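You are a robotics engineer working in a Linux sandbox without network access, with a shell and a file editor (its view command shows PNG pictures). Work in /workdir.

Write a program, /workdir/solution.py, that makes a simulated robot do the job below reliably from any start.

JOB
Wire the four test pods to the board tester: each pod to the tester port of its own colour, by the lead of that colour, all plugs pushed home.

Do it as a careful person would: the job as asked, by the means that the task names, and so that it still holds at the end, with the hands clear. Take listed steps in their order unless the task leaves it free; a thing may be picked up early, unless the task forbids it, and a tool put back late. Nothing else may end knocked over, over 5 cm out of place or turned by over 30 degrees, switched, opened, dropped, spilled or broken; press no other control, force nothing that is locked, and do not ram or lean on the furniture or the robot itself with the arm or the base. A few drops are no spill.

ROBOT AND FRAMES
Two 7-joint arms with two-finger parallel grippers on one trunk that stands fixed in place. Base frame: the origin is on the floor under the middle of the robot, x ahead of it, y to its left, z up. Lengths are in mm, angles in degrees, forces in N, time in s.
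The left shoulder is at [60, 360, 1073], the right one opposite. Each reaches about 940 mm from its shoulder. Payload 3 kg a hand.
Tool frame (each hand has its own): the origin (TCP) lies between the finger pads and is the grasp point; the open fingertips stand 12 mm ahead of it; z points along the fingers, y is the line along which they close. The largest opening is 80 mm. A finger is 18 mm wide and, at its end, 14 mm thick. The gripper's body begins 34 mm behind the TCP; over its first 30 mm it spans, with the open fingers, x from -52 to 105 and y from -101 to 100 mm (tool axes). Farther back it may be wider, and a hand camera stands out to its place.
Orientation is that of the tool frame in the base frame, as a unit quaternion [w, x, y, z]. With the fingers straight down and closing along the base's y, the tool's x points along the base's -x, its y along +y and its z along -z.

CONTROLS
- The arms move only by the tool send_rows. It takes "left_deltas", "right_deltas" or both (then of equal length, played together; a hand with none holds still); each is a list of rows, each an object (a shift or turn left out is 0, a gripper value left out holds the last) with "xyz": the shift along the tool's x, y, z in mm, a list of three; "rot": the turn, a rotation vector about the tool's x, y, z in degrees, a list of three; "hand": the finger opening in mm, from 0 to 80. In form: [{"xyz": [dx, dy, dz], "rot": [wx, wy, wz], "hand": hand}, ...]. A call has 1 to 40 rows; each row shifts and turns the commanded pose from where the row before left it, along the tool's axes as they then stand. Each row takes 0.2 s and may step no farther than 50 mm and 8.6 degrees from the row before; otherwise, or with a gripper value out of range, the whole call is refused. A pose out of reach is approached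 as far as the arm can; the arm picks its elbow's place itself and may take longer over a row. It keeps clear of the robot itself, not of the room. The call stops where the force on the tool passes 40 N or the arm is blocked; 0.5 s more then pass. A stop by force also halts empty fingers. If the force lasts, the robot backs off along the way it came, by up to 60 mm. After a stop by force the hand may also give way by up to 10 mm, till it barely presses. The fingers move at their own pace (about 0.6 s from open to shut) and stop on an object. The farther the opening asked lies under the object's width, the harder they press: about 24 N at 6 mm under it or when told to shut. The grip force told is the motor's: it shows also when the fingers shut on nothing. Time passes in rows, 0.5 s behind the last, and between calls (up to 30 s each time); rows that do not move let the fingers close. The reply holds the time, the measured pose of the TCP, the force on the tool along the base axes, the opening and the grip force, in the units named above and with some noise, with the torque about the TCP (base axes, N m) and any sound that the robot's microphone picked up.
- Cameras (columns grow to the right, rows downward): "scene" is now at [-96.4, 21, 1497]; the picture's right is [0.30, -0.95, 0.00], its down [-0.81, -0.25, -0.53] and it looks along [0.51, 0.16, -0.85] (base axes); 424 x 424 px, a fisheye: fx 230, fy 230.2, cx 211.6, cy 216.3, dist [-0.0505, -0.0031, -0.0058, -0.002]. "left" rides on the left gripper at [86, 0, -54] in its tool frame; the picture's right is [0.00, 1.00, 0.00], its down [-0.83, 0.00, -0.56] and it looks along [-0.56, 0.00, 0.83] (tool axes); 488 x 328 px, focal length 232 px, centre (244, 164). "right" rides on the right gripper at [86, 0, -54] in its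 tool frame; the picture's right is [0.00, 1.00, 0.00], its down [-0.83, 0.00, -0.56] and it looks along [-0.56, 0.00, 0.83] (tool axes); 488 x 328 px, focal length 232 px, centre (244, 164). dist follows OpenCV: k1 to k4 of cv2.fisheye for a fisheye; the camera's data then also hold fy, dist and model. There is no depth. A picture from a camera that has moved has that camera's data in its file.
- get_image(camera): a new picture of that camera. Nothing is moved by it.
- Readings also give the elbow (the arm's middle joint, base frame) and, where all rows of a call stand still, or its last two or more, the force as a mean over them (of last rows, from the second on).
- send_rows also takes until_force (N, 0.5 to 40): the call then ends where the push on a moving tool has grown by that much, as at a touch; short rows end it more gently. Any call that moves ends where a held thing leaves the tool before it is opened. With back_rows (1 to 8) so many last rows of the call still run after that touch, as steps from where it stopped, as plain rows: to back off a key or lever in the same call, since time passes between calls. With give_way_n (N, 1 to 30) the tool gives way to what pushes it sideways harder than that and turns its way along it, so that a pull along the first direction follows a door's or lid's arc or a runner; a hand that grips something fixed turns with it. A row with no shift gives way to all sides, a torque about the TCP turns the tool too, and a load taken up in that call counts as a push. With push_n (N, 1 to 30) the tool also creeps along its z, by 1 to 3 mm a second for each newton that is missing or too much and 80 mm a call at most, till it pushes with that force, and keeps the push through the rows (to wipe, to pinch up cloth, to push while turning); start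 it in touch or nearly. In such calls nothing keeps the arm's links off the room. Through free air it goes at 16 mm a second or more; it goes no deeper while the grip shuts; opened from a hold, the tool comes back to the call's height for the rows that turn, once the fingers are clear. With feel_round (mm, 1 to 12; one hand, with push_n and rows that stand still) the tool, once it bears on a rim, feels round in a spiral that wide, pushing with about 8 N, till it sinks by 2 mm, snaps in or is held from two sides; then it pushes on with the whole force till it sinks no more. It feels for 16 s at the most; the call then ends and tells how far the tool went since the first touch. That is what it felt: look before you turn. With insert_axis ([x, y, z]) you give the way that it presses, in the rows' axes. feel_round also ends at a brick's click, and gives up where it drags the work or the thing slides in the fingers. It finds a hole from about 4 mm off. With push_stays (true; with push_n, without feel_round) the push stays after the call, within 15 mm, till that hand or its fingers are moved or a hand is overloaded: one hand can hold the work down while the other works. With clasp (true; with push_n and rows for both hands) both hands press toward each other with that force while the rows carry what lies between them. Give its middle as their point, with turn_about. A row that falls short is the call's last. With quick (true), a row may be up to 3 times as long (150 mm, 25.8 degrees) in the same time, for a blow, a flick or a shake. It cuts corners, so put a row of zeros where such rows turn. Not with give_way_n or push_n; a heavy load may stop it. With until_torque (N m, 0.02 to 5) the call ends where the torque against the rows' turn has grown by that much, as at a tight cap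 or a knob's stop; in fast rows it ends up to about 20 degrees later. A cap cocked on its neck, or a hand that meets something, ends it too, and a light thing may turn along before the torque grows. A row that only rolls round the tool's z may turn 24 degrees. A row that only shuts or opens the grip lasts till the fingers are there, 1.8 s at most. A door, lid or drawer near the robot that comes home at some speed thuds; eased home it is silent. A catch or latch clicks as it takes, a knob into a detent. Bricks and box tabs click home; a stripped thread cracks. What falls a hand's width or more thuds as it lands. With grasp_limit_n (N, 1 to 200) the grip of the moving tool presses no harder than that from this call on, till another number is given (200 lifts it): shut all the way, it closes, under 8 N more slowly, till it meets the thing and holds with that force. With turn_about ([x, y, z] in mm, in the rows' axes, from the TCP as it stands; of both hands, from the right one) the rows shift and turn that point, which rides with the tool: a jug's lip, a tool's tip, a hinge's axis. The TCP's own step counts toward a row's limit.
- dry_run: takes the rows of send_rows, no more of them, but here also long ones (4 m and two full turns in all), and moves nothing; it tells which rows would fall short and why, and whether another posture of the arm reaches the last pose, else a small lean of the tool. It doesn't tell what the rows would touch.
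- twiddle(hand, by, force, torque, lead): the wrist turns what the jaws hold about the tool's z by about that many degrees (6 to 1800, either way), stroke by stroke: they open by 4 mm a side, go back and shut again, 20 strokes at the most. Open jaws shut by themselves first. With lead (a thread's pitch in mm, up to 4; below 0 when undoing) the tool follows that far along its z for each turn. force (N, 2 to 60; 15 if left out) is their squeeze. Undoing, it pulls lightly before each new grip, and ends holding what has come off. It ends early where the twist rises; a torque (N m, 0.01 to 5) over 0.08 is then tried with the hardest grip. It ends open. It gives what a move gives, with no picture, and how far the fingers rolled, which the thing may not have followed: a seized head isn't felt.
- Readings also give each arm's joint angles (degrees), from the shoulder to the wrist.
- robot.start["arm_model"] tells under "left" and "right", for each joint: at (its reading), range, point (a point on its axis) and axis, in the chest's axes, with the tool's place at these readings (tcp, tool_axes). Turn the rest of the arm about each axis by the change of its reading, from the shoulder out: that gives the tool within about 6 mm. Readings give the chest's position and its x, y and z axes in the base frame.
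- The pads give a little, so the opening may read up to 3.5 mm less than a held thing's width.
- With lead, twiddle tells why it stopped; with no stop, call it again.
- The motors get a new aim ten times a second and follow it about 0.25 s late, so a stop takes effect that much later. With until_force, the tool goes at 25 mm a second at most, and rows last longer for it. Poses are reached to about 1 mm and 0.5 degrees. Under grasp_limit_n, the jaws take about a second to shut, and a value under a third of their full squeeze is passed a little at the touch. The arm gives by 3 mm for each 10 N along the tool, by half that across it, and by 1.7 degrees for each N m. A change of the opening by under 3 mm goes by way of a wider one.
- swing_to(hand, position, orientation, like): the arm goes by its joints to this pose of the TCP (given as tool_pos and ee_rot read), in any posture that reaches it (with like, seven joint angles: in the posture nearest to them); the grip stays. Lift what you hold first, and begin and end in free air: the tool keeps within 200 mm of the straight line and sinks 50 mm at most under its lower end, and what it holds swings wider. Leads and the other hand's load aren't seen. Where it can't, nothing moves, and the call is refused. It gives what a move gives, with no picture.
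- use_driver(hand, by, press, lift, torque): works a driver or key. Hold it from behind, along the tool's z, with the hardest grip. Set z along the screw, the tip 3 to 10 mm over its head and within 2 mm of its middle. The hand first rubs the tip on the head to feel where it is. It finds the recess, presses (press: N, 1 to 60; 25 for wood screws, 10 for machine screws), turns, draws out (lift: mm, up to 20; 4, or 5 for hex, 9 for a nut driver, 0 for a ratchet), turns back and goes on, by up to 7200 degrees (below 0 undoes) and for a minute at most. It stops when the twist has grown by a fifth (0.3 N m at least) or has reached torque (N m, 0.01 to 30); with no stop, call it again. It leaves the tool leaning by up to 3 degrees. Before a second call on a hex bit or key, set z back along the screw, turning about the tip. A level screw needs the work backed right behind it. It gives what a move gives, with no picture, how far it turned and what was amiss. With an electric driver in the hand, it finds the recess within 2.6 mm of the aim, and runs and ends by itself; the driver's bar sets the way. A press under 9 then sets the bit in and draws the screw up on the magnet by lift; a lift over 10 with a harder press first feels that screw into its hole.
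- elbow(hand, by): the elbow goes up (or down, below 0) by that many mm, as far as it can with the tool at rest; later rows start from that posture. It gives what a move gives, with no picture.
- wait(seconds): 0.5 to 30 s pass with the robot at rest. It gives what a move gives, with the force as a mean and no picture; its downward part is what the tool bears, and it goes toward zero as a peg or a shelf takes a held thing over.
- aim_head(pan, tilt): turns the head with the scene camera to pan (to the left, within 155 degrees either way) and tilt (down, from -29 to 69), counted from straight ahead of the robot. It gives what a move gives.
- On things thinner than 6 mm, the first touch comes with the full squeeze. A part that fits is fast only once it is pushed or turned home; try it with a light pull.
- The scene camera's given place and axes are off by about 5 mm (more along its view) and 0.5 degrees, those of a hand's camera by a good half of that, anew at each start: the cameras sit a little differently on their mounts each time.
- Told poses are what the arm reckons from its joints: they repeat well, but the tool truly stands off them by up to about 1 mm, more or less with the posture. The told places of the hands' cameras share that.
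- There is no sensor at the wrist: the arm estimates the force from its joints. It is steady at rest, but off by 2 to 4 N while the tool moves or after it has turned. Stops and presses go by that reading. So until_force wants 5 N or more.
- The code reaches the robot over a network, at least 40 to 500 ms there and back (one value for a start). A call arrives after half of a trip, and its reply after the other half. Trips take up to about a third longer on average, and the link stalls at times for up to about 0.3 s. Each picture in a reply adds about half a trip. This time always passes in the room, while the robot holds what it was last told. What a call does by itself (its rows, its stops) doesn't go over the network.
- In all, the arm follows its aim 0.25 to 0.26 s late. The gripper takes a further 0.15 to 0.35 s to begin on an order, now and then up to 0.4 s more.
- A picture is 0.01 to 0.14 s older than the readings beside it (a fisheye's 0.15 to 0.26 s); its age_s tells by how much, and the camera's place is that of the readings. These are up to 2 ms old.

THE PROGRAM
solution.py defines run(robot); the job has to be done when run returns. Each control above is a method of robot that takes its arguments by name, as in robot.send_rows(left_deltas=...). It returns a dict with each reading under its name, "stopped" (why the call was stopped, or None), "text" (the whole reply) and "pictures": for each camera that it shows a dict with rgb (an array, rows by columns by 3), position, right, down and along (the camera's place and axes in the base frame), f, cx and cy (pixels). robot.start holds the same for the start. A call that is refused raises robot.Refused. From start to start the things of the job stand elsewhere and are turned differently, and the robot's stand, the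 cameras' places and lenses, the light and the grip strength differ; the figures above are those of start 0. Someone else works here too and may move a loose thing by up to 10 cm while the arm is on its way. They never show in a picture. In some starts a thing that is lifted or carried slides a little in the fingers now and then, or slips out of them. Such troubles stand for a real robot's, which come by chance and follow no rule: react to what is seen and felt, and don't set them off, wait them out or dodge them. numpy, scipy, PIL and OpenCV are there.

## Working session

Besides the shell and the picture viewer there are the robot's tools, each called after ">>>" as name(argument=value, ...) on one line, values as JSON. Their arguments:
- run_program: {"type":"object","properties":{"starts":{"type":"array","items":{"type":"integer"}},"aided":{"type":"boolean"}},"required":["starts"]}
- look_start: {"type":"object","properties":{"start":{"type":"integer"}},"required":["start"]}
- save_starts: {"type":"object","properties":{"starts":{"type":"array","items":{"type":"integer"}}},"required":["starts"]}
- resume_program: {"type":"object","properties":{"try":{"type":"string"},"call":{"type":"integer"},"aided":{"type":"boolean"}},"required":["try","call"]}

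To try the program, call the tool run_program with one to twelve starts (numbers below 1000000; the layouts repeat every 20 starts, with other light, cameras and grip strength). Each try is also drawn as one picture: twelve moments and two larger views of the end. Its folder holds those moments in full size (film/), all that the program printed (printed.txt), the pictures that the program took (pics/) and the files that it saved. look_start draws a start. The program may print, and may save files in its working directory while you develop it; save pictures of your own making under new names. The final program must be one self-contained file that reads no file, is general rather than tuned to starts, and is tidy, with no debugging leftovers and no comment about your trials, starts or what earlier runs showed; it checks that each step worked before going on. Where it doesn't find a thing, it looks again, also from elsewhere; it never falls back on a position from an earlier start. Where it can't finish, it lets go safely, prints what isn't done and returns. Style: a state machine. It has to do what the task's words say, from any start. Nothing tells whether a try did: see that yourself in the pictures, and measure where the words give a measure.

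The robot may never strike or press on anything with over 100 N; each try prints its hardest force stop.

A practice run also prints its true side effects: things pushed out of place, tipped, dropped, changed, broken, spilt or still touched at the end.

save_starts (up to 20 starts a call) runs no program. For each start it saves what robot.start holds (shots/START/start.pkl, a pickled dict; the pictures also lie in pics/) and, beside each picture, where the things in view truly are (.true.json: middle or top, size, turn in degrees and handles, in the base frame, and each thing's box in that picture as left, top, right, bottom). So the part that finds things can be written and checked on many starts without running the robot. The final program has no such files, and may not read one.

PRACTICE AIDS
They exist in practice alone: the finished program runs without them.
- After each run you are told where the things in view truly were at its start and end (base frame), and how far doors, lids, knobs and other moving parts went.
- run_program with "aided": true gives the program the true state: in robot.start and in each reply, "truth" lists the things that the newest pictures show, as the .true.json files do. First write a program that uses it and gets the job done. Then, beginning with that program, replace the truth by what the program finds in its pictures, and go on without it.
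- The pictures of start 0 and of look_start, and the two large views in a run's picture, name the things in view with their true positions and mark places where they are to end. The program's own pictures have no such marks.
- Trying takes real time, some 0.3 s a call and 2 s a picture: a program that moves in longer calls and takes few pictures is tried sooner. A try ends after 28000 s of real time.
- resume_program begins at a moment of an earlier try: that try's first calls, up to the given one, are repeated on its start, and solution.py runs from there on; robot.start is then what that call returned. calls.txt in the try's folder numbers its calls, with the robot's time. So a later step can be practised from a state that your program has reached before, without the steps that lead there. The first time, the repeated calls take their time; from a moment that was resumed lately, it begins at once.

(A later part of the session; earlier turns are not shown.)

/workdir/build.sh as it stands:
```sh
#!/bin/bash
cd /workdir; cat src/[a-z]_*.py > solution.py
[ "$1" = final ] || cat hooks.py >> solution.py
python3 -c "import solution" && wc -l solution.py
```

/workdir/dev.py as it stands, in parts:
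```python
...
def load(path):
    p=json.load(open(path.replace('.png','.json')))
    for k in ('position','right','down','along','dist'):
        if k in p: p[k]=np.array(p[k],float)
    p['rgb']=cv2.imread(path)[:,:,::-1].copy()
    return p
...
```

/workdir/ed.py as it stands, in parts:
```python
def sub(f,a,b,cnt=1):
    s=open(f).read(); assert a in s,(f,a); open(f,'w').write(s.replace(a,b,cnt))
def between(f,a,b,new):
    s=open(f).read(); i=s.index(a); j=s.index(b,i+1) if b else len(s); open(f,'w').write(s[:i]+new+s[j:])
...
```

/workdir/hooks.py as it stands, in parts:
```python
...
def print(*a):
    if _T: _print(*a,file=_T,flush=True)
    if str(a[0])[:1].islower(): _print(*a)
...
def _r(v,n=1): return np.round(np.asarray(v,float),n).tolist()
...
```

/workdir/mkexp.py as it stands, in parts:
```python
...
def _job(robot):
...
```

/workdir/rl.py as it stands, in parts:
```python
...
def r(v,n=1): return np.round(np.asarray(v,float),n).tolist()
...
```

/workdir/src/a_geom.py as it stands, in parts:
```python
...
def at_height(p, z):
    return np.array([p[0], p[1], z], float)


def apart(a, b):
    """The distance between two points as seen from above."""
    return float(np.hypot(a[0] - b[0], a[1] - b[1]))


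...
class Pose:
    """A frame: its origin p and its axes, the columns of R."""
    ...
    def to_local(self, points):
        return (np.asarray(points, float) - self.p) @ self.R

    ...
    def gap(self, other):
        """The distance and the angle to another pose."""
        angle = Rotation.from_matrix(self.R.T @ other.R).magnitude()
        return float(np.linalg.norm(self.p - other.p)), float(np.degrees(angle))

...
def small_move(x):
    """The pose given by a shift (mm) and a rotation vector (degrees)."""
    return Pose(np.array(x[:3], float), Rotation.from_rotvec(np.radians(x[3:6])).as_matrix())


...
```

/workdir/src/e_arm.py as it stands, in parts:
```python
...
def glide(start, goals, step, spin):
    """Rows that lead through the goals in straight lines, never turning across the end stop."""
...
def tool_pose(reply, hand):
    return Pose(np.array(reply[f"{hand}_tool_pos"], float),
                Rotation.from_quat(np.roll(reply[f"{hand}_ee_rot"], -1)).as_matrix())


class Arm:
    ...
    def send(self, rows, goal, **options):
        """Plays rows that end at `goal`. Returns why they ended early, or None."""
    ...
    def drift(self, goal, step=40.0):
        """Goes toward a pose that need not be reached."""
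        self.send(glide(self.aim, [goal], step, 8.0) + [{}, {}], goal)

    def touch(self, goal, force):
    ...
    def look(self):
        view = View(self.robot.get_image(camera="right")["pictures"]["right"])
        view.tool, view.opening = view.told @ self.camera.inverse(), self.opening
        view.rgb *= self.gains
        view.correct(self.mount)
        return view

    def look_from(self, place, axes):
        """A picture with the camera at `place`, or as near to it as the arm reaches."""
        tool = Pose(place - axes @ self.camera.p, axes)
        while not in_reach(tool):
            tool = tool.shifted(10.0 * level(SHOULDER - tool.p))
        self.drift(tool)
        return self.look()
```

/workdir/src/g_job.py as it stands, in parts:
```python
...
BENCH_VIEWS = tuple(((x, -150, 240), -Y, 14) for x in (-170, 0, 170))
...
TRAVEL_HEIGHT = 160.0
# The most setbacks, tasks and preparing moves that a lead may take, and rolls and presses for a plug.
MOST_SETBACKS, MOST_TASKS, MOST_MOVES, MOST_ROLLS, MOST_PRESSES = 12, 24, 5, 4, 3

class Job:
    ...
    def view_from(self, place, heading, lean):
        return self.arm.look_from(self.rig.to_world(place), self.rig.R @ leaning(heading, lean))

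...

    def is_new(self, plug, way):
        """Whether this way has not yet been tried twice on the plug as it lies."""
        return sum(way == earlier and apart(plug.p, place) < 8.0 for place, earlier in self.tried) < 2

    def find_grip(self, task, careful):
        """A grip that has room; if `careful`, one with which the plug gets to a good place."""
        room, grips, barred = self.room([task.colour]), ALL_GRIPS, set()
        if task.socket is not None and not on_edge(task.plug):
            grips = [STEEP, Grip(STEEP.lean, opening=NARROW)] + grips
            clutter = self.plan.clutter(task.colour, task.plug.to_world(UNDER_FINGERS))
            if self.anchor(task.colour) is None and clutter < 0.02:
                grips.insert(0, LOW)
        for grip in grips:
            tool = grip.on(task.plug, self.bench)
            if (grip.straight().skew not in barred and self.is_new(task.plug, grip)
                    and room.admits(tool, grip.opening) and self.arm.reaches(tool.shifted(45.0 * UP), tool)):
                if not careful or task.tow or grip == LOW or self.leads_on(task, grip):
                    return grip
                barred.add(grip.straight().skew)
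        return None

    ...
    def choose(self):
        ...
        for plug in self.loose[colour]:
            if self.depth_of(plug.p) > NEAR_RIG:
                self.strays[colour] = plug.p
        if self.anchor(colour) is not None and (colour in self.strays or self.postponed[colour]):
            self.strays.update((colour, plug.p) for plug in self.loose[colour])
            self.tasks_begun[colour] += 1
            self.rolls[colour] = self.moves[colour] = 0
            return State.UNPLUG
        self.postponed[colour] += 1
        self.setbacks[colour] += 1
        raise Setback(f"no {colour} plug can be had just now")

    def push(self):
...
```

```bash
cd /workdir && cat hooks.py slip.py mkexp.py ed.py tr.sh; cat src/d_bench.py
```

```text
# ======================= dev hooks
import pickle as _pk, time as _tm, traceback as _tb
_print=print; _T=open('trace.txt','w') if __name__!='solution' or not __import__('os').path.exists('hooks.py') else None
def print(*a):
    if _T: _print(*a,file=_T,flush=True)
    if str(a[0])[:1].islower(): _print(*a)
class _Rec:
    def __init__(s,r): s._r=r; s.start=r.start; s.Refused=r.Refused; s.log=[]; s.pics=0; s.truth=[]
    def __getattr__(s,n):
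        def call(**k):
            o=getattr(s._r,n)(**k)
            s.log.append((n,k,{a:b for a,b in o.items() if a!='pictures'},{c:{a:b for a,b in p.items() if a!='rgb'} for c,p in o['pictures'].items()}))
            if n=='get_image': s.pics+=1; s.truth=o.get('truth',[])
            return o
        return call
_J=[None]
def _r(v,n=1): return np.round(np.asarray(v,float),n).tolist()
def _ypr(P):
    R=_J[0].rig.R.T@P.R; x=R[:,0]; return _r(np.degrees([np.arctan2(x[0],-x[1]),np.arcsin(x[2]),np.arctan2(R[2,1],R[2,2])]),0)
def _pl(P): return f'{_r(_J[0].rig.to_local(P.p))} {_ypr(P)}'
def _err(P,colour):
    c=[t for t in _J[0].robot.truth if t['name']==colour+' plug']
    if not c: return ''
    t=min(c,key=lambda t:np.linalg.norm(np.array(t['centre'])-P.p))
    return f"err{_r((P.to_world([-.5,0,0])-t['centre'])@P.R)} tilt {t['tilt']}"
def _wrap(cls,name,after):
    f=getattr(cls,name)
    def g(s,*a,**k):
        try: o=f(s,*a,**k)
        except Setback: after(s,None,*a,**k); raise
        after(s,o,*a,**k); return o
    setattr(cls,name,g)
_refit=refit; _S=[]
def refit(*a,**k):
    o=_refit(*a,**k); _S.append(round(o[1],2)); return o
def _sc():
    o=list(_S); _S.clear(); return o
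_wrap(Job,'watch',lambda s,o,*a,**k:print(f'   watch p{s.robot.pics}',_sc(),_pl(s.task.plug),_err(s.task.plug,s.task.colour)))
def _cg(s,o):
    h=s.task.held; print(f'   held p{s.robot.pics}',_sc(),'tcp in plug',_r(h.inverse().p),'lean',_r(np.degrees(np.arctan2(h.R[2,0],h.R[0,0]))),'w',s.arm.opening,_err(s.arm.pose@h,s.task.colour))
_wrap(Job,'check_grip',_cg)
_wrap(Job,'sight',lambda s,o,v:print('   aside',_r(s.task.aside,2)))
def _snd(s,o,rows,goal,**k):
    j=_J[0]
    if j.rig is None: return
    if (k and 'grasp_limit_n' not in k) or o or _VERBOSE:
        F=np.array(s.reply['right_contact_force'])@j.rig.R
        print(f'   #{len(j.robot.log)}',list(k),'at',_r(j.rig.to_local(s.pose.p)),'off',_r((s.pose.p-goal.p)@j.rig.R) if goal else '','F',_r(F,0),'w',s.opening,s.reply.get('heard',''),(o or '').replace('it sank and bears again, or is held from two sides; the commanded pose is now the measured one','sank').replace('(right hand): the force on the tool changed by as much as was asked; the commanded pose now l','TOUCH'+' '*99)[:90].strip())
_wrap(Arm,'send',_snd)
_VERBOSE=False
_step=Job.step
def _st(s,state):
    _J[0]=s; n=_step(s,state); t=s.task
    print(f"{state.name}>{n.name} #{len(s.robot.log)} p{s.robot.pics} t{s.arm.reply['time_s']:.0f}",f'{t.colour} {t.socket} {_pl(t.plug)} {(t.grip.lean,t.grip.skew) if t.grip else ""} {"tow" if t.tow else ""}{"across" if t.across else ""}{"prep" if t.wired is not None else ""}' if t and state.name in('CHOOSE','STAGE') else '')
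    if state.name=='CHOOSE' and t: print('   loose',{c:[_r(s.rig.to_local(p.p)[:2],0) for p in v] for c,v in s.loose.items() if v},[f'{x.upper[0]}>{x.lower[0]}' for x in s.crossings])
    _sc()
    return n
_refit2=refit
def refit(views,guess,colour,slack,*a):
    o=_refit2(views,guess,colour,slack,*a)
    if slack is IN_SOCKET:
        d=guess.inverse()@o[0]; c=[t for t in _J[0].robot.truth if t['name']==colour+' plug' and np.linalg.norm(t['centre']-guess.p)<12]
        print('   seat',colour,_r(_J[0].rig.to_local(guess.p)[0],0),'score',round(o[1],2),'up',_r(-d.p[0]),'off',_r(d.p[1:]),'tilt',_r(np.degrees(d.R[1:,0])),[(t['tilt'],t['centre'][2]) for t in c])
    return o
Job.step=_st
_run=run
def run(robot):
    rec=_Rec(robot)
    try: _run(rec)
    except Exception: print('crash',_tb.format_exc()[-900:])
    finally: _pk.dump((robot.start,rec.log),open('log.pkl','wb'))
MOST_SETBACKS,MOST_TASKS=8,16

# ======================= dev: injected slips (aided practice only)
_send0=Arm.send; _left=[2]; _rng=[None]
def _slipping(s,rows,goal,**k):
    j=_J[0]; t=j.task if j else None
    if _rng[0] is None: _rng[0]=np.random.default_rng(int(abs(s.robot.start['pictures']['right']['rgb'].astype(int).sum()))%100000)
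    if t is not None and t.held is not None and 9<s.opening<19.5 and goal is not None and _left[0] and 'grasp_limit_n' not in k and j.rig.to_local(goal.p)[2]>25 and len(rows)>2 and j.rig.to_local(goal.p)[1]>-200 and _STATE[0] in('CARRY','INSERT','STAGE','TOW'):
        if _rng[0].random()<0.075:
            _left[0]-=1; n=int(_rng[0].integers(1,len(rows)))
            _send0(s,rows[:n]+[{}],goal); _send0(s,[{'hand':22.0},{},{},{}],goal); _send0(s,[{'hand':0.0},{},{}],goal); s.aim=s.pose
            print('injected slip in',_STATE[0],'at',_r(j.rig.to_local(s.pose.p),0),'w',s.opening)
            return 'the held thing left the tool'
    return _send0(s,rows,goal,**k)
Arm.send=_slipping
_STATE=['']; _st1=Job.step
def _st2(s,state):
    _STATE[0]=state.name; return _st1(s,state)
Job.step=_st2
import sys,glob,numpy as np
from rl import *
R=Run(sys.argv[1]); A=lambda v:f'np.array({np.asarray(v).tolist()})'
cam=tool_pose(R.start,'right').inverse()@View(R.start['pictures']['right']).told
src=''.join(open(f).read() for f in sorted(glob.glob('src/[a-z]_*.py')))+open('hooks.py').read()
src+=f'''
def _job(robot):
    if 'right' not in robot.start['pictures']:
        robot.start=dict(robot.start,pictures=robot.get_image(camera='right')['pictures'])
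    if 'right_tool_pos' not in robot.start:
        robot.start=dict(robot.send_rows(right_deltas=[{{}}]),pictures=robot.start['pictures'])
    j=Job(robot); _J[0]=j
    j.rig=Pose({A(R.rig.p)},{A(R.rig.R)}); j.colours={R.names!r}
    j.arm.mount=Pose({A(R.mount.p)},{A(R.mount.R)}); j.arm.gains={A(R.g)}.astype(np.float32); j.arm.camera=Pose({A(cam.p)},{A(cam.R)})
    return j
def _seated(j,look=True):
    if look: j.arm.look()
    o={{}}
    for x in j.robot.truth:
        if 'plug' in x['name']:
            q=j.rig.to_local(x['centre']); d=np.linalg.norm(SOCKETS[:,:2]-q[:2],axis=1)
            if d.min()<8: o[int(d.argmin())]=f"{{_r(q-SOCKETS[d.argmin()]-[0,0,14.5])}}/{{x['tilt']}}"
    return ' '.join(f'{{k}}:{{o[k]}}' for k in sorted(o))
'''+open(sys.argv[2]).read()+'\n_run=exp\n'
open('solution.py','w').write(src)
def sub(f,a,b,cnt=1):
    s=open(f).read(); assert a in s,(f,a); open(f,'w').write(s.replace(a,b,cnt))
def between(f,a,b,new):
    s=open(f).read(); i=s.index(a); j=s.index(b,i+1) if b else len(s); open(f,'w').write(s[:i]+new+s[j:])
A,B,C,D,E,F,G=('src/'+n+'.py' for n in ('a_geom','b_rig','c_plug','d_bench','e_arm','f_grips','g_job'))
#!/bin/bash
# tr.sh RUN_start.. : the decisions of a try
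for n in "$@"; do echo "== $n"; grep -E "^[a-z]|CHOOSE>|STAGE>LAY|TOW>|UNPLUG>|PRESS>${X:+|$X}" /workdir/runs/$n/trace.txt | sed 's/CHOOSE>//; s/\.0\b//g; s/, /,/g' | cut -c1-${W:-120}; done


# ---------------------------------------------------------------- the bench from above

@dataclass
class Crossing:
    """One lead lying on another, and how far along each it is, from 0 to 1."""
    upper: str
    lower: str
    along_upper: float
    along_lower: float


class Plan:
    """The bench round the rig as seen from above, put together from several views."""
    STEP = 1.25
    X, Y = np.arange(-380.0, 480.0, STEP), np.arange(-280.0, 70.0, STEP)

    def __init__(self, views, rig, height):
        local = np.stack([*np.meshgrid(self.X, self.Y), np.full((len(self.Y), len(self.X)), height)], axis=-1)
        self.rig, self.points = rig, rig.to_world(local)
        self.on_rig = (abs(local[..., 0]) < PLATE[0] + 3) & (local[..., 1] > PLATE[1] - 3)
        self.rgb = np.zeros(local.shape, np.float32)
        nearest = np.full(local.shape[:2], np.inf)
        for view in views:
            distance = np.linalg.norm(self.points - view.camera.p, axis=-1)
            coarse = cv2.erode(visible(view, self.points[::4, ::4]).astype(np.uint8), np.ones((3, 3)))
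            free = cv2.resize(coarse, distance.shape[::-1], interpolation=cv2.INTER_NEAREST) > 0
            better = free & (distance < nearest)
            self.rgb[better] = sample(view.rgb, view.project(self.points))[better]
            nearest[better] = distance[better]
        self.seen = np.isfinite(nearest)
        self.maps = {colour: self.colour_map(colour) for colour in COLOURS}
        self.others = {colour: np.max([self.maps[other] for other in COLOURS if other != colour], axis=0)
                       for colour in COLOURS}

    def colour_map(self, colour):
        rgb = cv2.GaussianBlur(self.rgb, (0, 0), 0.6)
        score = likeness(rgb, colour)
        if colour == "white":
            red = np.where(self.seen, rgb[..., 0], 255)
            ground = cv2.morphologyEx(red, cv2.MORPH_OPEN, np.ones((27, 27), np.uint8))
            score = score * ramp((red + 8) / (ground + 8), 1.2, 1.6)
        return (score * (self.seen & ~self.on_rig)).astype(np.float32)

    def cell(self, point):
        return np.unravel_index(np.linalg.norm(self.points[..., :2] - point[:2], axis=-1).argmin(), self.seen.shape)

    def lumps(self, colour):
        """Places and directions of patches of a colour that are about as big as a plug."""
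        mask = (self.maps[colour] > 0.45).astype(np.uint8)
        disc = cv2.getStructuringElement(cv2.MORPH_ELLIPSE, (7, 7))
        labels, count = ndimage.label(cv2.morphologyEx(mask, cv2.MORPH_OPEN, disc))
        depth = cv2.distanceTransform(mask, cv2.DIST_L2, 5)
        for label in range(1, count + 1):
            points, inside = self.points[labels == label], depth[labels == label]
            if 150 < len(points) * self.STEP ** 2 < 1800 and inside.max() * self.STEP < 15:
                middle = np.average(points, axis=0, weights=np.maximum(inside - 0.6 * inside.max(), 0))
                near = points[np.linalg.norm(points - middle, axis=1) < 25]
                yield middle, level(np.linalg.svd(near - near.mean(axis=0), full_matrices=False)[2][0])

    def values(self, image, points):
        return sample(image, (self.rig.to_local(points)[None, :, :2] - [self.X[0], self.Y[0]]) / self.STEP)[0]

    def clutter(self, colour, points):
        """How much of the bench under these points is covered by leads of other colours."""
        return float(self.values(self.others[colour], points).mean())

    def route(self, colour, plugs):
        """The course of a loose lead, from its first plug to its second."""
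        cable = self.points[self.trace(colour, *(plug.to_world(TAIL_END) for plug in plugs[::-1]))]
        first, second = (plug.to_world([TIP_END, 8.0 * X, -8.0 * X]) for plug in plugs)
        return np.vstack([first, ndimage.uniform_filter1d(cable, 9, axis=0)[::4], second[::-1]])

    def crossings(self, routes):
        found = []
        for (upper, route), (lower, other) in itertools.permutations(routes.items(), 2):
            shares = cuts(route[:-1], route[1:], other)
            for i, j in np.argwhere(np.isfinite(shares)):
                near = route[i] + shares[i, j] * (route[i + 1] - route[i]) + self.STEP * np.array([X, -X, Y, -Y])
                if self.values(self.maps[upper] - self.maps[lower], near).mean() > 0:
                    found.append(Crossing(upper, lower, i / len(route), j / len(other)))
        return found

    def trace(self, colour, start, end):
        """The cells along a lead's cable between two points."""
        cost = (1.0 + 30.0 * (1 - self.maps[colour]) ** 2).ravel()
        index = np.arange(cost.size).reshape(self.seen.shape)
        pairs = [(index[:, :-1], index[:, 1:], 1.0), (index[:-1], index[1:], 1.0),
                 (index[:-1, :-1], index[1:, 1:], 1.41), (index[:-1, 1:], index[1:, :-1], 1.41)]
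        a, b = (np.concatenate([pair[k].ravel() for pair in pairs]) for k in (0, 1))
        length = np.concatenate([np.full(pair[0].size, pair[2]) for pair in pairs])
        graph = sparse.csr_matrix((length * (cost[a] + cost[b]), (a, b)), shape=(cost.size, cost.size))
        before = csgraph.dijkstra(graph, directed=False, indices=index[self.cell(start)], return_predecessors=True)[1]
        path = [index[self.cell(end)]]
        while before[path[-1]] >= 0:
            path.append(before[path[-1]])
        return np.unravel_index(path, self.seen.shape)


PLATE = (226.0, -19.0)
ON_BENCH = (8.0, 8.0, 1.5, 6.0, 5.0, 25.0)


def colour_share(views, plug, colour):
    """How much of the plug's body and sleeve shows the colour."""
    inner = [[x, y, 0.0] for x in (-10, -3, 3, 10) for y in (-3, 3)] + [[x, 0.0, 0.0] for x in (-17, -19, -21, -23)]
    points, shares = plug.to_world(inner), []
    for view in views:
        keep = visible(view, points)
        if keep.any():
            shares.append(likeness(sample(view.rgb, view.project(points[keep])[None])[0], colour))
    return float(np.concatenate(shares).mean()) if shares else 0.0


def best_plug(views, place, direction, colour, bench):
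    """The plug that best explains a coloured patch, and how well it does."""
    best = (None, 0.0)
    for heading, roll in itertools.product((direction, -direction), (0.0, 90.0)):
        guess = lying(at_height(place, bench), heading, roll)
        plug, found = fit_plug(views, guess, colour, ON_BENCH)
        score = found * colour_share(views, plug, colour) * (0.92 if roll else 1.0)
        if score > best[1]:
            best = (plug, score)
    return best


def find_plugs(views, plan, colour, bench, wanted):
    """The loose plugs of one colour, at most as many as wanted."""
    found = []
    for place, direction in plan.lumps(colour) if wanted else ():
        near = [view for view in views if visible(view, place)]
        near.sort(key=lambda view: np.linalg.norm(view.camera.p - place))
        plug, score = best_plug(near[:3], place, direction, colour, bench)
        if score > 0.3:
            found.append((score, plug))
    found.sort(key=lambda item: -item[0])
    return [plug for _, plug in found[:wanted]]


def refit(views, guess, colour, slack, shifts=(0.0,)):
    """The plug near a guess, tried at several shifts along its length, and how well it fits."""
    fits = [fit_plug(views, guess @ small_move([shift, 0, 0, 0, 0, 0]), colour, slack) for shift in shifts]
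    return max(((plug, found * colour_share(views, plug, colour)) for plug, found in fits), key=lambda fit: fit[1])
```

```bash
cd /workdir && cat src/a_geom.py src/c_plug.py
```

```text
"""Wires four test pods to a board tester with the leads of their colours.

The right hand does the work. It finds the sockets and calibrates its camera on
them, takes each plug off the bench with the fingers leaning, turns it upright
and pushes it home. Lengths are in mm, angles in degrees, forces in N.
"""
import enum
import itertools
import re
from collections import Counter
from dataclasses import dataclass, field, replace

import cv2
import numpy as np
from scipy import ndimage, sparse
from scipy.optimize import least_squares
from scipy.sparse import csgraph
from scipy.spatial import cKDTree
from scipy.spatial.transform import Rotation

X, Y, UP = np.eye(3)
COLOURS = ("red", "yellow", "blue", "white")


# ---------------------------------------------------------------- geometry

def unit(v):
    v = np.asarray(v, float)
    return v / (np.linalg.norm(v, axis=-1, keepdims=True) + 1e-12)


def level(v):
    """The horizontal direction of a vector."""
    return unit([v[0], v[1], 0.0])


def at_height(p, z):
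    return np.array([p[0], p[1], z], float)


def apart(a, b):
    """The distance between two points as seen from above."""
    return float(np.hypot(a[0] - b[0], a[1] - b[1]))


def cuts(starts, ends, line):
    """For each stretch and each piece of a line, as seen from above: at what share
    of the stretch they cut each other, or NaN."""
    way, piece, offset = (ends - starts)[:, None], np.diff(line, axis=0)[None], line[None, :-1] - starts[:, None]
    area = np.cross(way, piece)[..., 2]
    area[abs(area) < 1e-3] = np.nan
    share, along = np.cross(offset, piece)[..., 2] / area, np.cross(offset, way)[..., 2] / area
    return np.where((share >= 0) & (share < 1) & (along >= 0) & (along < 1), share, np.nan)


def turn(axis, degrees):
    return Rotation.from_rotvec(unit(axis) * np.radians(degrees)).as_matrix()


@dataclass
class Pose:
    """A frame: its origin p and its axes, the columns of R."""
    p: np.ndarray
    R: np.ndarray

    def __matmul__(self, other):
        return Pose(self.p + self.R @ other.p, self.R @ other.R)

    def inverse(self):
        return Pose(-self.R.T @ self.p, self.R.T)

    def to_world(self, points):
        return np.asarray(points, float) @ self.R.T + self.p

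    def to_local(self, points):
        return (np.asarray(points, float) - self.p) @ self.R

    def shifted(self, by):
        return Pose(self.p + by, self.R)

    def gap(self, other):
        """The distance and the angle to another pose."""
        angle = Rotation.from_matrix(self.R.T @ other.R).magnitude()
        return float(np.linalg.norm(self.p - other.p)), float(np.degrees(angle))

    def toward(self, other, share):
        spin = Rotation.from_matrix(self.R.T @ other.R).as_rotvec()
        return Pose(self.p + (other.p - self.p) * share,
                    self.R @ Rotation.from_rotvec(spin * share).as_matrix())


def small_move(x):
    """The pose given by a shift (mm) and a rotation vector (degrees)."""
    return Pose(np.array(x[:3], float), Rotation.from_rotvec(np.radians(x[3:6])).as_matrix())


def leaning(heading, lean):
    """Tool axes with the camera's side toward `heading`. The fingers point down,
    leaning toward `heading` by `lean`."""
    s, c = np.sin(np.radians(lean)), np.cos(np.radians(lean))
    x, z = heading * c + UP * s, heading * s - UP * c
    return np.stack([x, np.cross(z, x), z], axis=1)


def facing(tool):
    """The heading of the camera's side of the hand."""
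    return level(np.cross(UP, tool.R[:, 1]))


class View:
    """A picture of the hand's camera, with that camera's told place."""

    def __init__(self, picture):
        self.rgb = np.asarray(picture["rgb"], np.float32)
        self.f = float(picture["f"])
        self.middle = np.array([picture["cx"], picture["cy"]], float) - 0.5
        axes = np.stack([picture["right"], picture["down"], picture["along"]], axis=1)
        self.told = Pose(np.array(picture["position"], float), Rotation.from_matrix(axes).as_matrix())
        self.camera = self.told
        self.tool = None
        self.opening = 80.0

    def correct(self, mount):
        self.camera = self.told @ mount

    def project(self, points):
        q = self.camera.to_local(points)
        return self.middle + self.f * q[..., :2] / np.maximum(q[..., 2:], 1e-3)

    def rays(self, pixels):
        q = (np.asarray(pixels, float) - self.middle) / self.f
        return np.concatenate([q, np.ones_like(q[..., :1])], axis=-1) @ self.camera.R.T

    def on_plane(self, pixels, z):
        rays = self.rays(pixels)
        return self.camera.p + rays * ((z - self.camera.p[2]) / rays[..., 2:])

    def holds(self, pixels, border=2):
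        rows, columns = self.rgb.shape[:2]
        x, y = pixels[..., 0], pixels[..., 1]
        return (x > border) & (x < columns - 1 - border) & (y > border) & (y < rows - 1 - border)


def sample(image, pixels):
    """Image values at a two-dimensional array of pixel positions."""
    pixels = np.clip(pixels, -1e4, 1e4).astype(np.float32)
    return cv2.remap(image, pixels[..., 0], pixels[..., 1], cv2.INTER_LINEAR)


# ---------------------------------------------------------------- shapes

@dataclass
class Box:
    pose: Pose
    half: np.ndarray

    @staticmethod
    def between(frame, low, high):
        low, high = np.array(low, float), np.array(high, float)
        return Box(frame @ Pose((low + high) / 2, np.eye(3)), abs(high - low) / 2)

    def distance(self, points):
        """The distance of points from the box, below 0 inside it."""
        q = abs(self.pose.to_local(points)) - self.half
        return np.linalg.norm(np.maximum(q, 0), axis=-1) + np.minimum(q.max(axis=-1), 0)

    def hides(self, eye, points):
        """Whether the box stands between the eye and each point."""
        start = self.pose.to_local(eye)
        way = self.pose.to_local(points) - start + 1e-9
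        a, b = (-self.half - start) / way, (self.half - start) / way
        enter, leave = np.minimum(a, b).max(axis=-1), np.maximum(a, b).min(axis=-1)
        return (enter < leave) & (enter < 1) & (leave > 0)

    def skin(self, step):
        """Points on the surface."""
        grids = [np.linspace(-h, h, int(np.ceil(2 * h / step)) + 1) for h in self.half]
        q = np.stack(np.meshgrid(*grids), axis=-1).reshape(-1, 3)
        return self.pose.to_world(q[(abs(q) >= self.half - 1e-6).any(axis=1)])


ORIGIN = Pose(np.zeros(3), np.eye(3))

# A plug's frame lies in the middle of its body: x toward the tip, y across its width.
BODY = np.array([14.0, 8.5, 5.5])
ROUNDING = 1.2
TIP = Box.between(ORIGIN, (14.0, -6.0, -2.25), (23.0, 6.0, 2.25))
TIP_END, TAIL_END = np.array([23.0, 0.0, 0.0]), np.array([-24.0, 0.0, 0.0])
SLEEVE_RADII = (3.6, 2.5)


def finger_boxes(tool, opening):
    """The fingers as a camera sees them."""
    boxes = []
    for side in (-1, 1):
        inner = opening / 2 + 0.8
        for near, far, reach, z0, z1 in ((0, 15, 10.5, -10.5, 10.5), (5, 21, 12, -20, -9), (9, 27, 13, -40, -20)):
            boxes.append(Box.between(tool, (-reach, side * (inner + near), z0), (reach, side * (inner + far), z1)))
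    return boxes


def visible(view, points):
    free = view.holds(view.project(points)) & (view.camera.to_local(points)[..., 2] > 10)
    for box in finger_boxes(view.tool, view.opening):
        free &= ~box.hides(view.camera.p, points)
    return free


# ---------------------------------------------------------------- colours

def ramp(x, low, high):
    return np.clip((x - low) / (high - low), 0.0, 1.0)


def likeness(rgb, colour):
    """From 0 to 1, how well white-balanced pixels fit a colour, whatever their brightness."""
    r, g, b = np.moveaxis(np.log(rgb + 8.0), -1, 0)
    if colour == "red":
        return ramp(r - np.maximum(g, b), 0.15, 0.45) * ramp(g - b, 0.45, 0.25)
    if colour == "blue":
        return ramp(b - g, 0.03, 0.25) * ramp(b - r, 0.15, 0.4)
    glare = ramp(rgb[..., :2].min(axis=-1), 215.0, 240.0)
    yellowish = ramp(np.minimum(r, g) - b, 0.15 - 0.09 * glare, 0.4 - 0.26 * glare)
    if colour == "yellow":
        return yellowish * ramp(r - g, -0.2, -0.08) * ramp(r - g, 0.55, 0.35)
    return ramp(g - r, 0.3, 0.14) * ramp(r - g, 0.25, 0.12) * ramp(abs(b - (r + g) / 2), 0.32, 0.18) * (1 - yellowish)


def surround(view, place, axes):
    """The colour of the patch round a socket."""
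    offsets = np.array([[x, y, 0.0] for x in (-10, -5, 0, 5, 10) for y in (-9, 9)]) @ axes.T
    if not visible(view, place + offsets).all() or unit(view.camera.p - place)[2] < 0.5:
        return None
    return np.median(sample(view.rgb, view.project(place + offsets)[None])[0], axis=0)


def read_colours(views, rig):
    """The colour of each socket, and the gains that make the white ones neutral."""
    patches = []
    for place in rig.to_world(SOCKETS):
        seen = [c for c in (surround(view, place, rig.R) for view in views) if c is not None]
        if not seen:
            return None, None
        seen.sort(key=lambda c: c.min())
        patches.append(np.median(seen[:max(1, len(seen) // 2)], axis=0))
    patches = np.array(patches)
    white = patches[np.argsort(patches.max(axis=1) / (patches.min(axis=1) + 8))[:2]].mean(axis=0)
    gains = (white.mean() / white).astype(np.float32)
    names = [max(COLOURS, key=lambda colour: likeness(patch * gains, colour)) for patch in patches]
    on_tester = abs(SOCKETS[:, 0]) < 100
    for group in (on_tester, ~on_tester):
        if sorted(np.array(names)[group]) != sorted(COLOURS):
            return None, None
    return names, gains


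# ---------------------------------------------------------------- a plug's pose

def box_edges(half, rounding, eye):
    """Points on the edges of a rounded box that face the eye (in the box's frame).
    Yields them with the edge's direction, the outward direction and whether it is outline."""
    for axis in range(3):
        i, j = (axis + 1) % 3, (axis + 2) % 3
        length = half[axis] - rounding - 0.8
        for si, sj in itertools.product((-1, 1), repeat=2):
            facing = (si * eye[i] > half[i] - rounding, sj * eye[j] > half[j] - rounding)
            if not any(facing):
                continue
            points = np.zeros((max(2, int(length)), 3))
            points[:, axis] = np.linspace(-length, length, len(points))
            points[:, i], points[:, j] = si * (half[i] - rounding), sj * (half[j] - rounding)
            along, out = np.eye(3)[axis], unit(si * np.eye(3)[i] + sj * np.eye(3)[j])
            if not all(facing):
                side = unit(np.cross(along, eye - points[0]))
                out = side * np.sign(side @ out)
            yield points + rounding * out, along, out, not all(facing)


def plug_edges(eye):
    """The edge points of a plug that an eye (in the plug's frame) sees: places, directions,
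    outward directions and kinds (0: coloured outline, 1: fold in the body, 2: metal tip)."""
    body, core = Box(ORIGIN, BODY + 0.3), Box.between(ORIGIN, (-24, -4.2, -4.2), (-14.5, 4.2, 4.2))
    blade = Box(TIP.pose, TIP.half + [-0.4, 0.8, 0.8])
    parts = []
    for points, along, out, outline in box_edges(BODY, ROUNDING, eye):
        beyond = points + 60 * unit(points - eye)
        keep = ~core.hides(eye, beyond) & ~blade.hides(eye, points)
        parts.append((points[keep], along, out, 0 if outline else 1))
    for points, along, out, outline in box_edges(TIP.half, 0.3, eye - TIP.pose.p):
        points = points + TIP.pose.p
        if outline:
            keep = ~body.hides(eye, points) & (points[:, 0] > 15) & ((points[:, 0] < 20.5) | (along[0] == 0))
            parts.append((points[keep], along, out, 2))
    for sign in (-1, 1):
        out = sign * unit(np.cross([1.0, 0, 0], eye))
        share = np.linspace(0.2, 0.9, 4)[:, None]
        points = [-BODY[0], 0, 0] + share * [-10.0, 0, 0] + out * (SLEEVE_RADII[0] + share * np.diff(SLEEVE_RADII))
        parts.append((points[~body.hides(eye, points + 60 * unit(points - eye))], np.array([1.0, 0, 0]), out, 0))
    counts = [len(part[0]) for part in parts]
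    return (np.concatenate([part[0] for part in parts]),
            *(np.repeat([part[k] for part in parts], counts, axis=0) for k in (1, 2, 3)))


EDGE_STEPS = np.arange(-12.0, 12.01, 0.25)


def edge_evidence(view, plug, colour):
    """For the plug's edge points in one view: how strongly an edge shows at each step along
    their normals, and how a small move of the plug shifts them along these normals."""
    points, along, out, kinds = plug_edges(plug.to_local(view.camera.p))
    keep = visible(view, plug.to_world(points))
    if keep.sum() < 8:
        return None
    points, along, out, kinds = points[keep], along[keep], out[keep], kinds[keep]
    pixels = view.project(plug.to_world(points))
    tangent = view.project(plug.to_world(points + along)) - pixels
    normal = unit(tangent[:, ::-1] * [1, -1])
    normal *= np.where(((view.project(plug.to_world(points + out)) - pixels) * normal).sum(1) < 0, -1, 1)[:, None]
    line = pixels[:, None] + EDGE_STEPS[None, :, None] * normal[:, None]
    rgb = np.mean([sample(view.rgb, line + k * tangent[:, None]) for k in (-0.7, 0, 0.7)], axis=0)
    rgb = ndimage.gaussian_filter1d(rgb, 2.0, axis=1)
    strength = np.linalg.norm(np.gradient(rgb, axis=1), axis=2) * 4
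    own = likeness(rgb, colour)
    inside, outside = (ndimage.shift(own, (0, k), order=0, mode="nearest") for k in (7, -7))
    gate = np.where(kinds[:, None] == 0, (0.1 + 0.9 * inside) * (1 - (0.4 if colour == "white" else 0.75) * outside),
                    np.where(kinds[:, None] == 1, 0.5 * inside * outside, 0.6))
    scale = 0.08 * (np.median(rgb[kinds == 0, len(EDGE_STEPS) // 2 - 8].max(axis=1)) if (kinds == 0).any() else 100) + 2
    peaks = strength >= ndimage.maximum_filter1d(strength, 3, axis=1)
    evidence = np.where(peaks, gate * strength ** 2 / (strength ** 2 + scale ** 2), 0.0)
    slopes = np.stack([((view.project((plug @ small_move(0.1 * step)).to_world(points)) - pixels) * normal).sum(1) / 0.1
                       for step in np.eye(6)], axis=1)
    return evidence, slopes, kinds, view.f / np.linalg.norm(plug.p - view.camera.p)


def fit_plug(views, guess, colour, slack, reach=3.0):
    """Draws the plug's model onto the edges in the views, starting within `reach` of them.
    `slack` tells how far it may stray from the guess: along, then about its own axes.
    Returns the pose and the share of its outline that was found."""
    plug, found = guess, 0.0
    for width in (reach, reach * 0.7, reach * 0.5, reach * 0.35, 0.6, 0.4, 0.3):
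        offset = guess.inverse() @ plug
        strayed = np.concatenate([offset.p, np.degrees(Rotation.from_matrix(offset.R).as_rotvec())])
        rows, aims, outline = [np.diag(1 / np.array(slack, float))], [-strayed / slack], []
        for view in views:
            result = edge_evidence(view, plug, colour)
            if result is None:
                continue
            evidence, slopes, kinds, pixels_per_mm = result
            sigma = max(width * pixels_per_mm, 0.7)
            weights = evidence * np.exp(-0.5 * (EDGE_STEPS / sigma) ** 2)
            total = weights.sum(axis=1)
            trust = np.sqrt(np.minimum(total, 1.0)) / (1.5 * sigma)
            rows.append(slopes * trust[:, None])
            aims.append(weights @ EDGE_STEPS / (total + 1e-9) * trust)
            outline.append(np.minimum(total / np.where(kinds == 2, 0.6, 1.0), 1.0)[kinds != 1])
        if not outline:
            return guess, 0.0
        plug = plug @ small_move(np.linalg.lstsq(np.vstack(rows), np.concatenate(aims), rcond=None)[0])
        found = float(np.concatenate(outline).mean())
    return plug, found


def lying(place, heading, roll=0.0):
    """The pose of a plug that lies on the bench at `place`, rolled by so much from flat."""
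    axes = np.stack([heading, np.cross(UP, heading), UP], axis=1) @ turn(X, roll)
    return Pose(place + UP * (abs(axes[2]) @ BODY), axes)
```

```bash
cd /workdir && cat rl.py && python3 - <<'E'
import pickle,numpy as np
start,log=pickle.load(open('runs/049_start142/log.pkl','rb'))
print(start['right_joint angles'],[ (j['range']) for j in start['arm_model']['right']['joints']] if 'joints' in start['arm_model']['right'] else start['arm_model']['right'])
for i in range(70,112):
    n,k,o,p=log[i]
    if n=='dry_run': continue
    print(i+1,n,len(k.get('right_deltas',[])),o.get('right_tool_pos'),o.get('right_joint angles'),[x for x in o if 'reach' in x or 'short' in x],(o.get('stopped') or '')[:40])
E
```

```text
import time,sys,glob,pickle,json,os
import numpy as np,cv2
exec(''.join(open(f).read() for f in sorted(glob.glob('/workdir/src/[a-z]_*.py'))))
def r(v,n=1): return np.round(np.asarray(v,float),n).tolist()
class Run:
    def __init__(s,name):
        s.d=glob.glob('/workdir/runs/%s*/'%name)[0] if '_' not in name else '/workdir/runs/%s/'%name
        s.start,s.log=pickle.load(open(s.d+'log.pkl','rb'))
        fs=sorted((f for f in glob.glob(s.d+'pics/*.png') if '/000_' not in f),key=lambda f:int(f.split('/')[-1].split('_')[0]))
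        cam=tool_pose(s.start,'right').inverse()@View(s.start['pictures']['right']).told
        s.v=[None];s.truth=[None];s.call=[None];w=80
        for i,(n,k,o,p) in enumerate(s.log):
            w=o.get('right_width',w)
            if n=='get_image':
                pic=dict(list(p.values())[0]); pic['rgb']=cv2.imread(fs[len(s.v)-1])[:,:,::-1]
                v=View(pic); v.tool=v.told@cam.inverse(); v.opening=w; s.v.append(v); s.truth.append(o.get('truth',[])); s.call.append(i+1)
        c=s.d+'cal.pkl'
        if os.path.exists(c): a=pickle.load(open(c,'rb'))
        else:
            for k in range(1,5):
                rig=find_rig(s.v[k])
                if rig is not None: break
            vs=s.v[k+1:k+1+len(RIG_VIEWS)]; rig,mount,counts,spread=calibrate(vs,rig); names,g=read_colours(vs,rig)
            a=(rig.p,rig.R,mount.p,mount.R,names,g); pickle.dump(a,open(c,'wb'))
        s.rig,s.mount,s.names,s.g=Pose(*a[:2]),Pose(*a[2:4]),a[4],a[5]
        for v in s.v[1:]: v.correct(s.mount); v.rgb*=s.g
    def pl(s,P):
        R=s.rig.R.T@P.R; x=R[:,0]
        return f"{r(s.rig.to_local(P.p))} {r(np.degrees([np.arctan2(x[0],-x[1]),np.arcsin(x[2]),np.arctan2(R[2,1],R[2,2])]),0)}"
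    def true(s,k,colour,near):
        c=[t for t in s.truth[k] if t['name']==colour+' plug']
        return min(c,key=lambda t:np.linalg.norm(np.array(t['centre'])-near)) if c else None
def overlay(view,plugs,centre=None,half=50,scale=5,gain=1.0):
    c=view.project(plugs[0].p if centre is None else centre).round().astype(int)
    M=np.array([[scale,0,-scale*(c[0]-half)+(scale-1)/2],[0,scale,-scale*(c[1]-half)+(scale-1)/2]],float)
    im=cv2.warpAffine((view.rgb*gain).clip(0,255).astype(np.uint8),M,(2*half*scale,)*2,flags=cv2.INTER_CUBIC)
    for P in plugs:
        pts,al,out,kinds=plug_edges(P.to_local(view.camera.p)); W=P.to_world(pts); vis=visible(view,W)
        for q,k,ok in zip(view.project(W),kinds,vis):
            cv2.circle(im,tuple((M@[q[0],q[1],1]).round().astype(int).tolist()),2,[(255,0,255),(0,255,255),(255,128,0)][k] if ok else (90,90,90),-1)
    return im
def show(ims,cols,path='/workdir/v/a.png'):
    h=max(i.shape[0] for i in ims); w=max(i.shape[1] for i in ims); M=np.zeros(((len(ims)+cols-1)//cols*h,cols*w,3),np.uint8)
    for k,i in enumerate(ims): M[k//cols*h:k//cols*h+i.shape[0],k%cols*w:k%cols*w+i.shape[1]]=i
    cv2.imwrite(path,M[:,:,::-1])
def planimg(plan):
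    m=plan.maps
    return np.hstack([plan.rgb.clip(0,255),255*np.stack([m['red']+m['yellow']+m['white'],m['yellow']+m['white'],m['blue']+m['white']],-1).clip(0,1)])[::-1].astype(np.uint8)
[2.6, -11.6, -0.3, 130.8, 0.0, 60.8, 2.5] {'at': [2.58, -11.61, -0.29, 130.83, -0.01, 60.78, 2.51], 'range': [[-164.0, 164.0], [-99.0, 99.0], [-164.0, 164.0], [6.0, 174.0], [-164.0, 164.0], [-33.0, 179.0], [-209.0, 119.0]], 'point': [[60.0, -360.0, 0.0], [60.0, -360.0, 0.0], [-3.6, -362.9, 309.5], [77.2, -359.6, 326.1], [452.3, -344.5, 210.7], [452.3, -344.5, 210.7], [540.2, -340.9, 103.7]], 'axis': [[0.0, 0.0, 1.0], [-0.0451, 0.999, 0.0], [-0.2011, -0.0091, 0.9795], [-0.0401, 0.9992, 0.001], [0.8721, 0.0355, -0.4881], [-0.0402, 0.9992, 0.0008], [0.0, 0.0008, -1.0]], 'slides': [False, False, False, False, False, False, False], 'tcp': [540.2, -340.8, 3.7], 'tool_axes': [[-1.0, 0.0036, 0.0], [0.0036, 1.0, 0.0008], [0.0, 0.0008, -1.0]]}
71 get_image 0 None None [] 
72 send_rows 7 [708.7, -81.2, 827.1] [-12.9, 52.6, 29.1, 102.6, -71.2, -5.3, 26.9] [] 
73 get_image 0 None None [] 
74 send_rows 3 [708.6, -80.9, 813.9] [-10.3, 53.5, 25.8, 101.2, -71.8, -7.3, 28.7] [] 
75 send_rows 2 [708.4, -81.6, 810.0] [-9.5, 53.7, 24.9, 100.9, -72.0, -7.9, 29.1] [] 
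76 send_rows 4 [708.4, -81.6, 810.0] [-9.5, 53.8, 24.9, 100.9, -71.9, -7.9, 29.1] [] 
77 send_rows 3 [708.3, -81.5, 810.0] [-9.6, 53.8, 24.9, 100.9, -71.9, -7.9, 29.0] [] 
78 send_rows 3 [708.3, -81.6, 810.1] [-9.6, 53.8, 24.9, 100.9, -71.9, -7.9, 29.0] [] 
79 send_rows 5 [688.8, -101.0, 812.9] [-2.5, 48.4, 13.7, 105.8, -70.8, -16.2, 33.4] [] 
80 send_rows 5 [646.0, -143.1, 853.9] [-0.4, 36.7, 6.4, 118.9, -71.1, -23.1, 34.7] [] 
82 send_rows 3 [640.4, -145.7, 853.8] [4.4, 37.9, 2.5, 104.4, -116.6, -22.0, 83.4] [] 
83 send_rows 4 [640.6, -144.7, 854.2] [4.6, 37.8, 2.4, 104.3, -116.6, -22.0, 83.5] [] 
84 send_rows 3 [640.6, -144.7, 854.1] [4.6, 37.9, 2.4, 104.3, -116.6, -22.0, 83.5] [] 
85 send_rows 3 [640.6, -144.7, 854.1] [4.6, 37.9, 2.4, 104.3, -116.6, -22.0, 83.5] [] 
86 send_rows 2 [640.6, -144.7, 854.1] [4.6, 37.9, 2.4, 104.3, -116.6, -22.0, 83.5] [] 
87 send_rows 9 [648.6, -147.4, 865.7] [16.2, 41.8, -6.7, 88.5, -143.7, -32.6, 118.1] ['right hand out of reach, approached as far as the arm can'] 
88 get_image 0 None None [] 
89 send_rows 8 [646.5, -145.9, 867.5] [17.3, 41.5, -7.6, 88.7, -144.1, -32.8, 119.0] ['right hand out of reach, approached as far as the arm can'] 
90 get_image 0 None None [] 
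91 send_rows 10 [638.7, -139.7, 867.4] [19.7, 40.5, -9.2, 90.5, -143.6, -32.0, 119.9] ['right hand out of reach, approached as far as the arm can'] 
92 get_image 0 None None [] 
93 send_rows 7 [638.3, -140.9, 867.3] [19.5, 40.4, -9.2, 90.7, -143.6, -32.0, 119.8] ['right hand out of reach, approached as far as the arm can'] 
94 get_image 0 None None [] 
95 send_rows 7 [637.7, -140.3, 866.2] [20.6, 40.5, -10.3, 90.7, -143.4, -32.2, 119.9] ['right hand out of reach, approached as far as the arm can'] 
96 get_image 0 None None [] 
97 send_rows 8 [633.1, -137.8, 866.1] [22.7, 40.5, -12.5, 91.0, -142.3, -33.0, 119.9] ['right hand out of reach, approached as far as the arm can'] 
98 get_image 0 None None [] 
99 send_rows 11 [625.7, -131.4, 865.2] [24.9, 39.8, -14.1, 92.6, -141.3, -32.5, 119.8] ['right hand out of reach, approached as far as the arm can'] 
100 get_image 0 None None [] 
```

```bash
cd /workdir && python3 - <<'E'
import pickle,numpy as np,glob
from rl import *
RANGE=np.array([[-164.0, 164.0], [-99.0, 99.0], [-164.0, 164.0], [6.0, 174.0], [-164.0, 164.0], [-33.0, 179.0], [-209.0, 119.0]])
for f in sorted(glob.glob('runs/04[6-9]_*/log.pkl')):
    start,log=pickle.load(open(f,'rb')); pose=tool_pose(start,'right'); out=[]
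    for i,(n,k,o,p) in enumerate(log):
        if n!='send_rows' or 'right_deltas' not in k: continue
        goal=pose
        for row in k['right_deltas']:
            goal=goal@small_move([*row.get('xyz',[0,0,0]),*row.get('rot',[0,0,0])])
        pose=tool_pose(o,'right')
        if any('out of reach' in x for x in o):
            q=np.array(o['right_joint angles']); m=np.minimum(q-RANGE[:,0],RANGE[:,1]-q)
            out.append(f"#{i+1}{'L' if i+1<len(log) and log[i+1][0]=='get_image' else ''}{r(goal.gap(pose),0)}j{m.argmin()+1}:{m.min():.0f}")
    if out: print(f[5:17],len(out),' '.join(out[:7]))
E
```

```text
046_start210 12 #387[24.0, 3.0]j6:0 #390[18.0, 0.0]j6:0 #391[56.0, 0.0]j6:0 #406[24.0, 2.0]j6:0 #409[19.0, 0.0]j6:0 #410[57.0, 0.0]j6:0 #425[24.0, 3.0]j6:0
047_start205 1 #393[98.0, 0.0]j6:-0
047_start230 1 #308[26.0, 0.0]j6:-0
048_start258 1 #266[89.0, 0.0]j6:-0
049_start140 2 #118[116.0, 0.0]j6:0 #479[116.0, 0.0]j6:-0
049_start142 31 #87L[72.0, 40.0]j6:0 #89L[148.0, 40.0]j7:0 #91L[301.0, 39.0]j7:-1 #93L[126.0, 39.0]j7:-1 #95L[37.0, 39.0]j7:-1 #97L[209.0, 38.0]j7:-1 #99L[330.0, 38.0]j7:-1
```

```bash
cd /workdir && cat > e8.py <<'E'
from ed import *
sub(E,'''        """Goes toward a pose that need not be reached."""
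        self.send(glide(self.aim, [goal], step, 8.0) + [{}, {}], goal)
''','''        """Goes toward a pose that need not be reached. Returns why it was not, or None."""
        return self.send(glide(self.aim, [goal], step, 8.0) + [{}, {}], goal)

    def unwind(self):
        """Gets the wrist off its end stops by swinging the arm to the posture that it began in."""
        start = self.robot.start
        self.drift(Pose(at_height(self.aim.p, start["right_tool_pos"][2]), self.aim.R))
        self.reply = self.robot.swing_to(hand="right", position=start["right_tool_pos"],
                                         orientation=start["right_ee_rot"], like=start["right_joint angles"])
        self.aim = self.pose
''')
sub(E,'''        self.drift(tool)
        return self.look()''','''        if "out of reach" in str(self.drift(tool)) and self.pose.gap(tool)[1] > 10.0:
            self.unwind()
            self.drift(tool)
        return self.look()''')
between(G,'    def is_new(','    def find_grip(','''    def is_new(self, plug, grip):
        """Whether a grip, or a push for None, is still worth trying on the plug as it lies."""
        earlier = [way for place, way in self.tried if apart(plug.p, place) < 8.0]
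        return earlier.count(grip) < 2 and (grip is None or len(earlier) - earlier.count(None) < MOST_GRIPS)

''')
sub(G,'''# The most setbacks, tasks and preparing moves that a lead may take, and rolls and presses for a plug.
MOST_SETBACKS, MOST_TASKS, MOST_MOVES, MOST_ROLLS, MOST_PRESSES = 12, 24, 5, 4, 3''','''# The most setbacks, tasks and preparing moves for a lead, and grips in one place, rolls and presses for a plug.
MOST_SETBACKS, MOST_TASKS, MOST_MOVES = 12, 24, 5
MOST_GRIPS, MOST_ROLLS, MOST_PRESSES = 3, 4, 3''')
sub(G,'''        self.postponed[colour] += 1
        self.setbacks[colour] += 1
''','''        self.postponed[colour] += 1
        self.setbacks[colour] += 1
        self.tried.clear()
''')
E
python3 e8.py && ./build.sh && ./tr.sh 049_start151 | tail -32
cat > body.py <<'E'
def exp(robot):
    j=_job(robot); j.seated={2}
    print('q',j.arm.reply.get('right_joint angles'))
    robot.start=dict(robot.start,**{'right_tool_pos':[540.2,-340.8,1076.8],'right_ee_rot':[0,0,1,0],'right_joint angles':[2.6,-11.6,-0.3,130.8,0.0,60.8,2.5]})
    for v in BENCH_VIEWS:
        j.view_from(*v); print('v',_r(j.rig.to_local(j.arm.pose.p)),j.arm.reply['right_joint angles'])
    for n,k,o,p in robot.log: print('c',n,o.get('right_tool_pos'),o.get('right_joint angles'),o.get('stopped'),[x for x in o if 'reach' in x])
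E
python3 mkexp.py 049_start142 body.py
```

```text
1703 solution.py
insert: the blue plug has slipped
GRIP #99 p29 t165 blue 6 [77.2,-177.9,5.3] [13,-1,-2] (30,0) 
injected slip in INSERT at [132,-12,55] w 0
insert: a move ended early: the held thing left the tool
GRIP #130 p36 t207 blue 6 [201,-40.6,7.5] [37,-16,90] (0,0) 
grip: the fingers met something on the way down
GRIP #145 p40 t228 blue 6 [201.4,-39.9,7.3] [38,-17,90] (0,0) 
grip: the blue plug is not where it was
GRIP #158 p44 t246 blue 6 [200.5,-39.6,8.1] [38,-17,90] (0,-15) 
grip: the blue plug is not where it was
GRIP #171 p48 t264 blue 6 [201,-39.6,7.9] [37,-16,90] (0,-15) 
grip: the blue plug is not where it was
GRIP #184 p52 t282 blue 6 [200.7,-40,8.1] [36,-15,90] (-15,0) 
grip: the blue plug is not where it was
GRIP #197 p56 t300 blue 6 [201.6,-40.3,7.6] [33,-13,90] (-15,0) 
grip: the blue plug is not where it was
GRIP #210 p60 t319 yellow None [-108.7,-106.9,5.3] [-87,-0,-2] (30,0) prep
GRIP #228 p64 t346 yellow 5 [193.2,-87.7,4.9] [88,-2,2] (30,0) 
GRIP #258 p71 t393 yellow 1 [-150.2,-86.2,5.3] [-39,-0,-2] (30,0) 
injected slip in STAGE at [-147,-91,40] w 0
stage: a move ended early: the held thing left the tool
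GRIP #280 p75 t422 yellow 1 [-150.4,-86.2,7.3] [-27,-7,-1] (15,0) 
GRIP #300 p79 t447 yellow 1 [-136.4,-118.2,5.5] [-29,-1,-2] (30,0) 
GRIP #330 p86 t491 red 3 [152.2,-132.3,4.7] [93,-3,0] (30,0) 
GRIP #360 p93 t536 red 0 [-199.4,-143.6,5.1] [-37,-1,-2] (30,0) 
GRIP #389 p100 t585 white 4 [-109.2,-170,5.7] [-84,-0,2] (50,0) 
GRIP #413 p107 t622 white 7 [228,-133.5,5.1] [44,0,6] (30,0) 
CHECK #434 p111 t656 
PRESS>PRESS #454 p116 t679 
PRESS>CHOOSE #465 p116 t694 
CHECK #465 p116 t694 
not done: the blue pod has no plug
```

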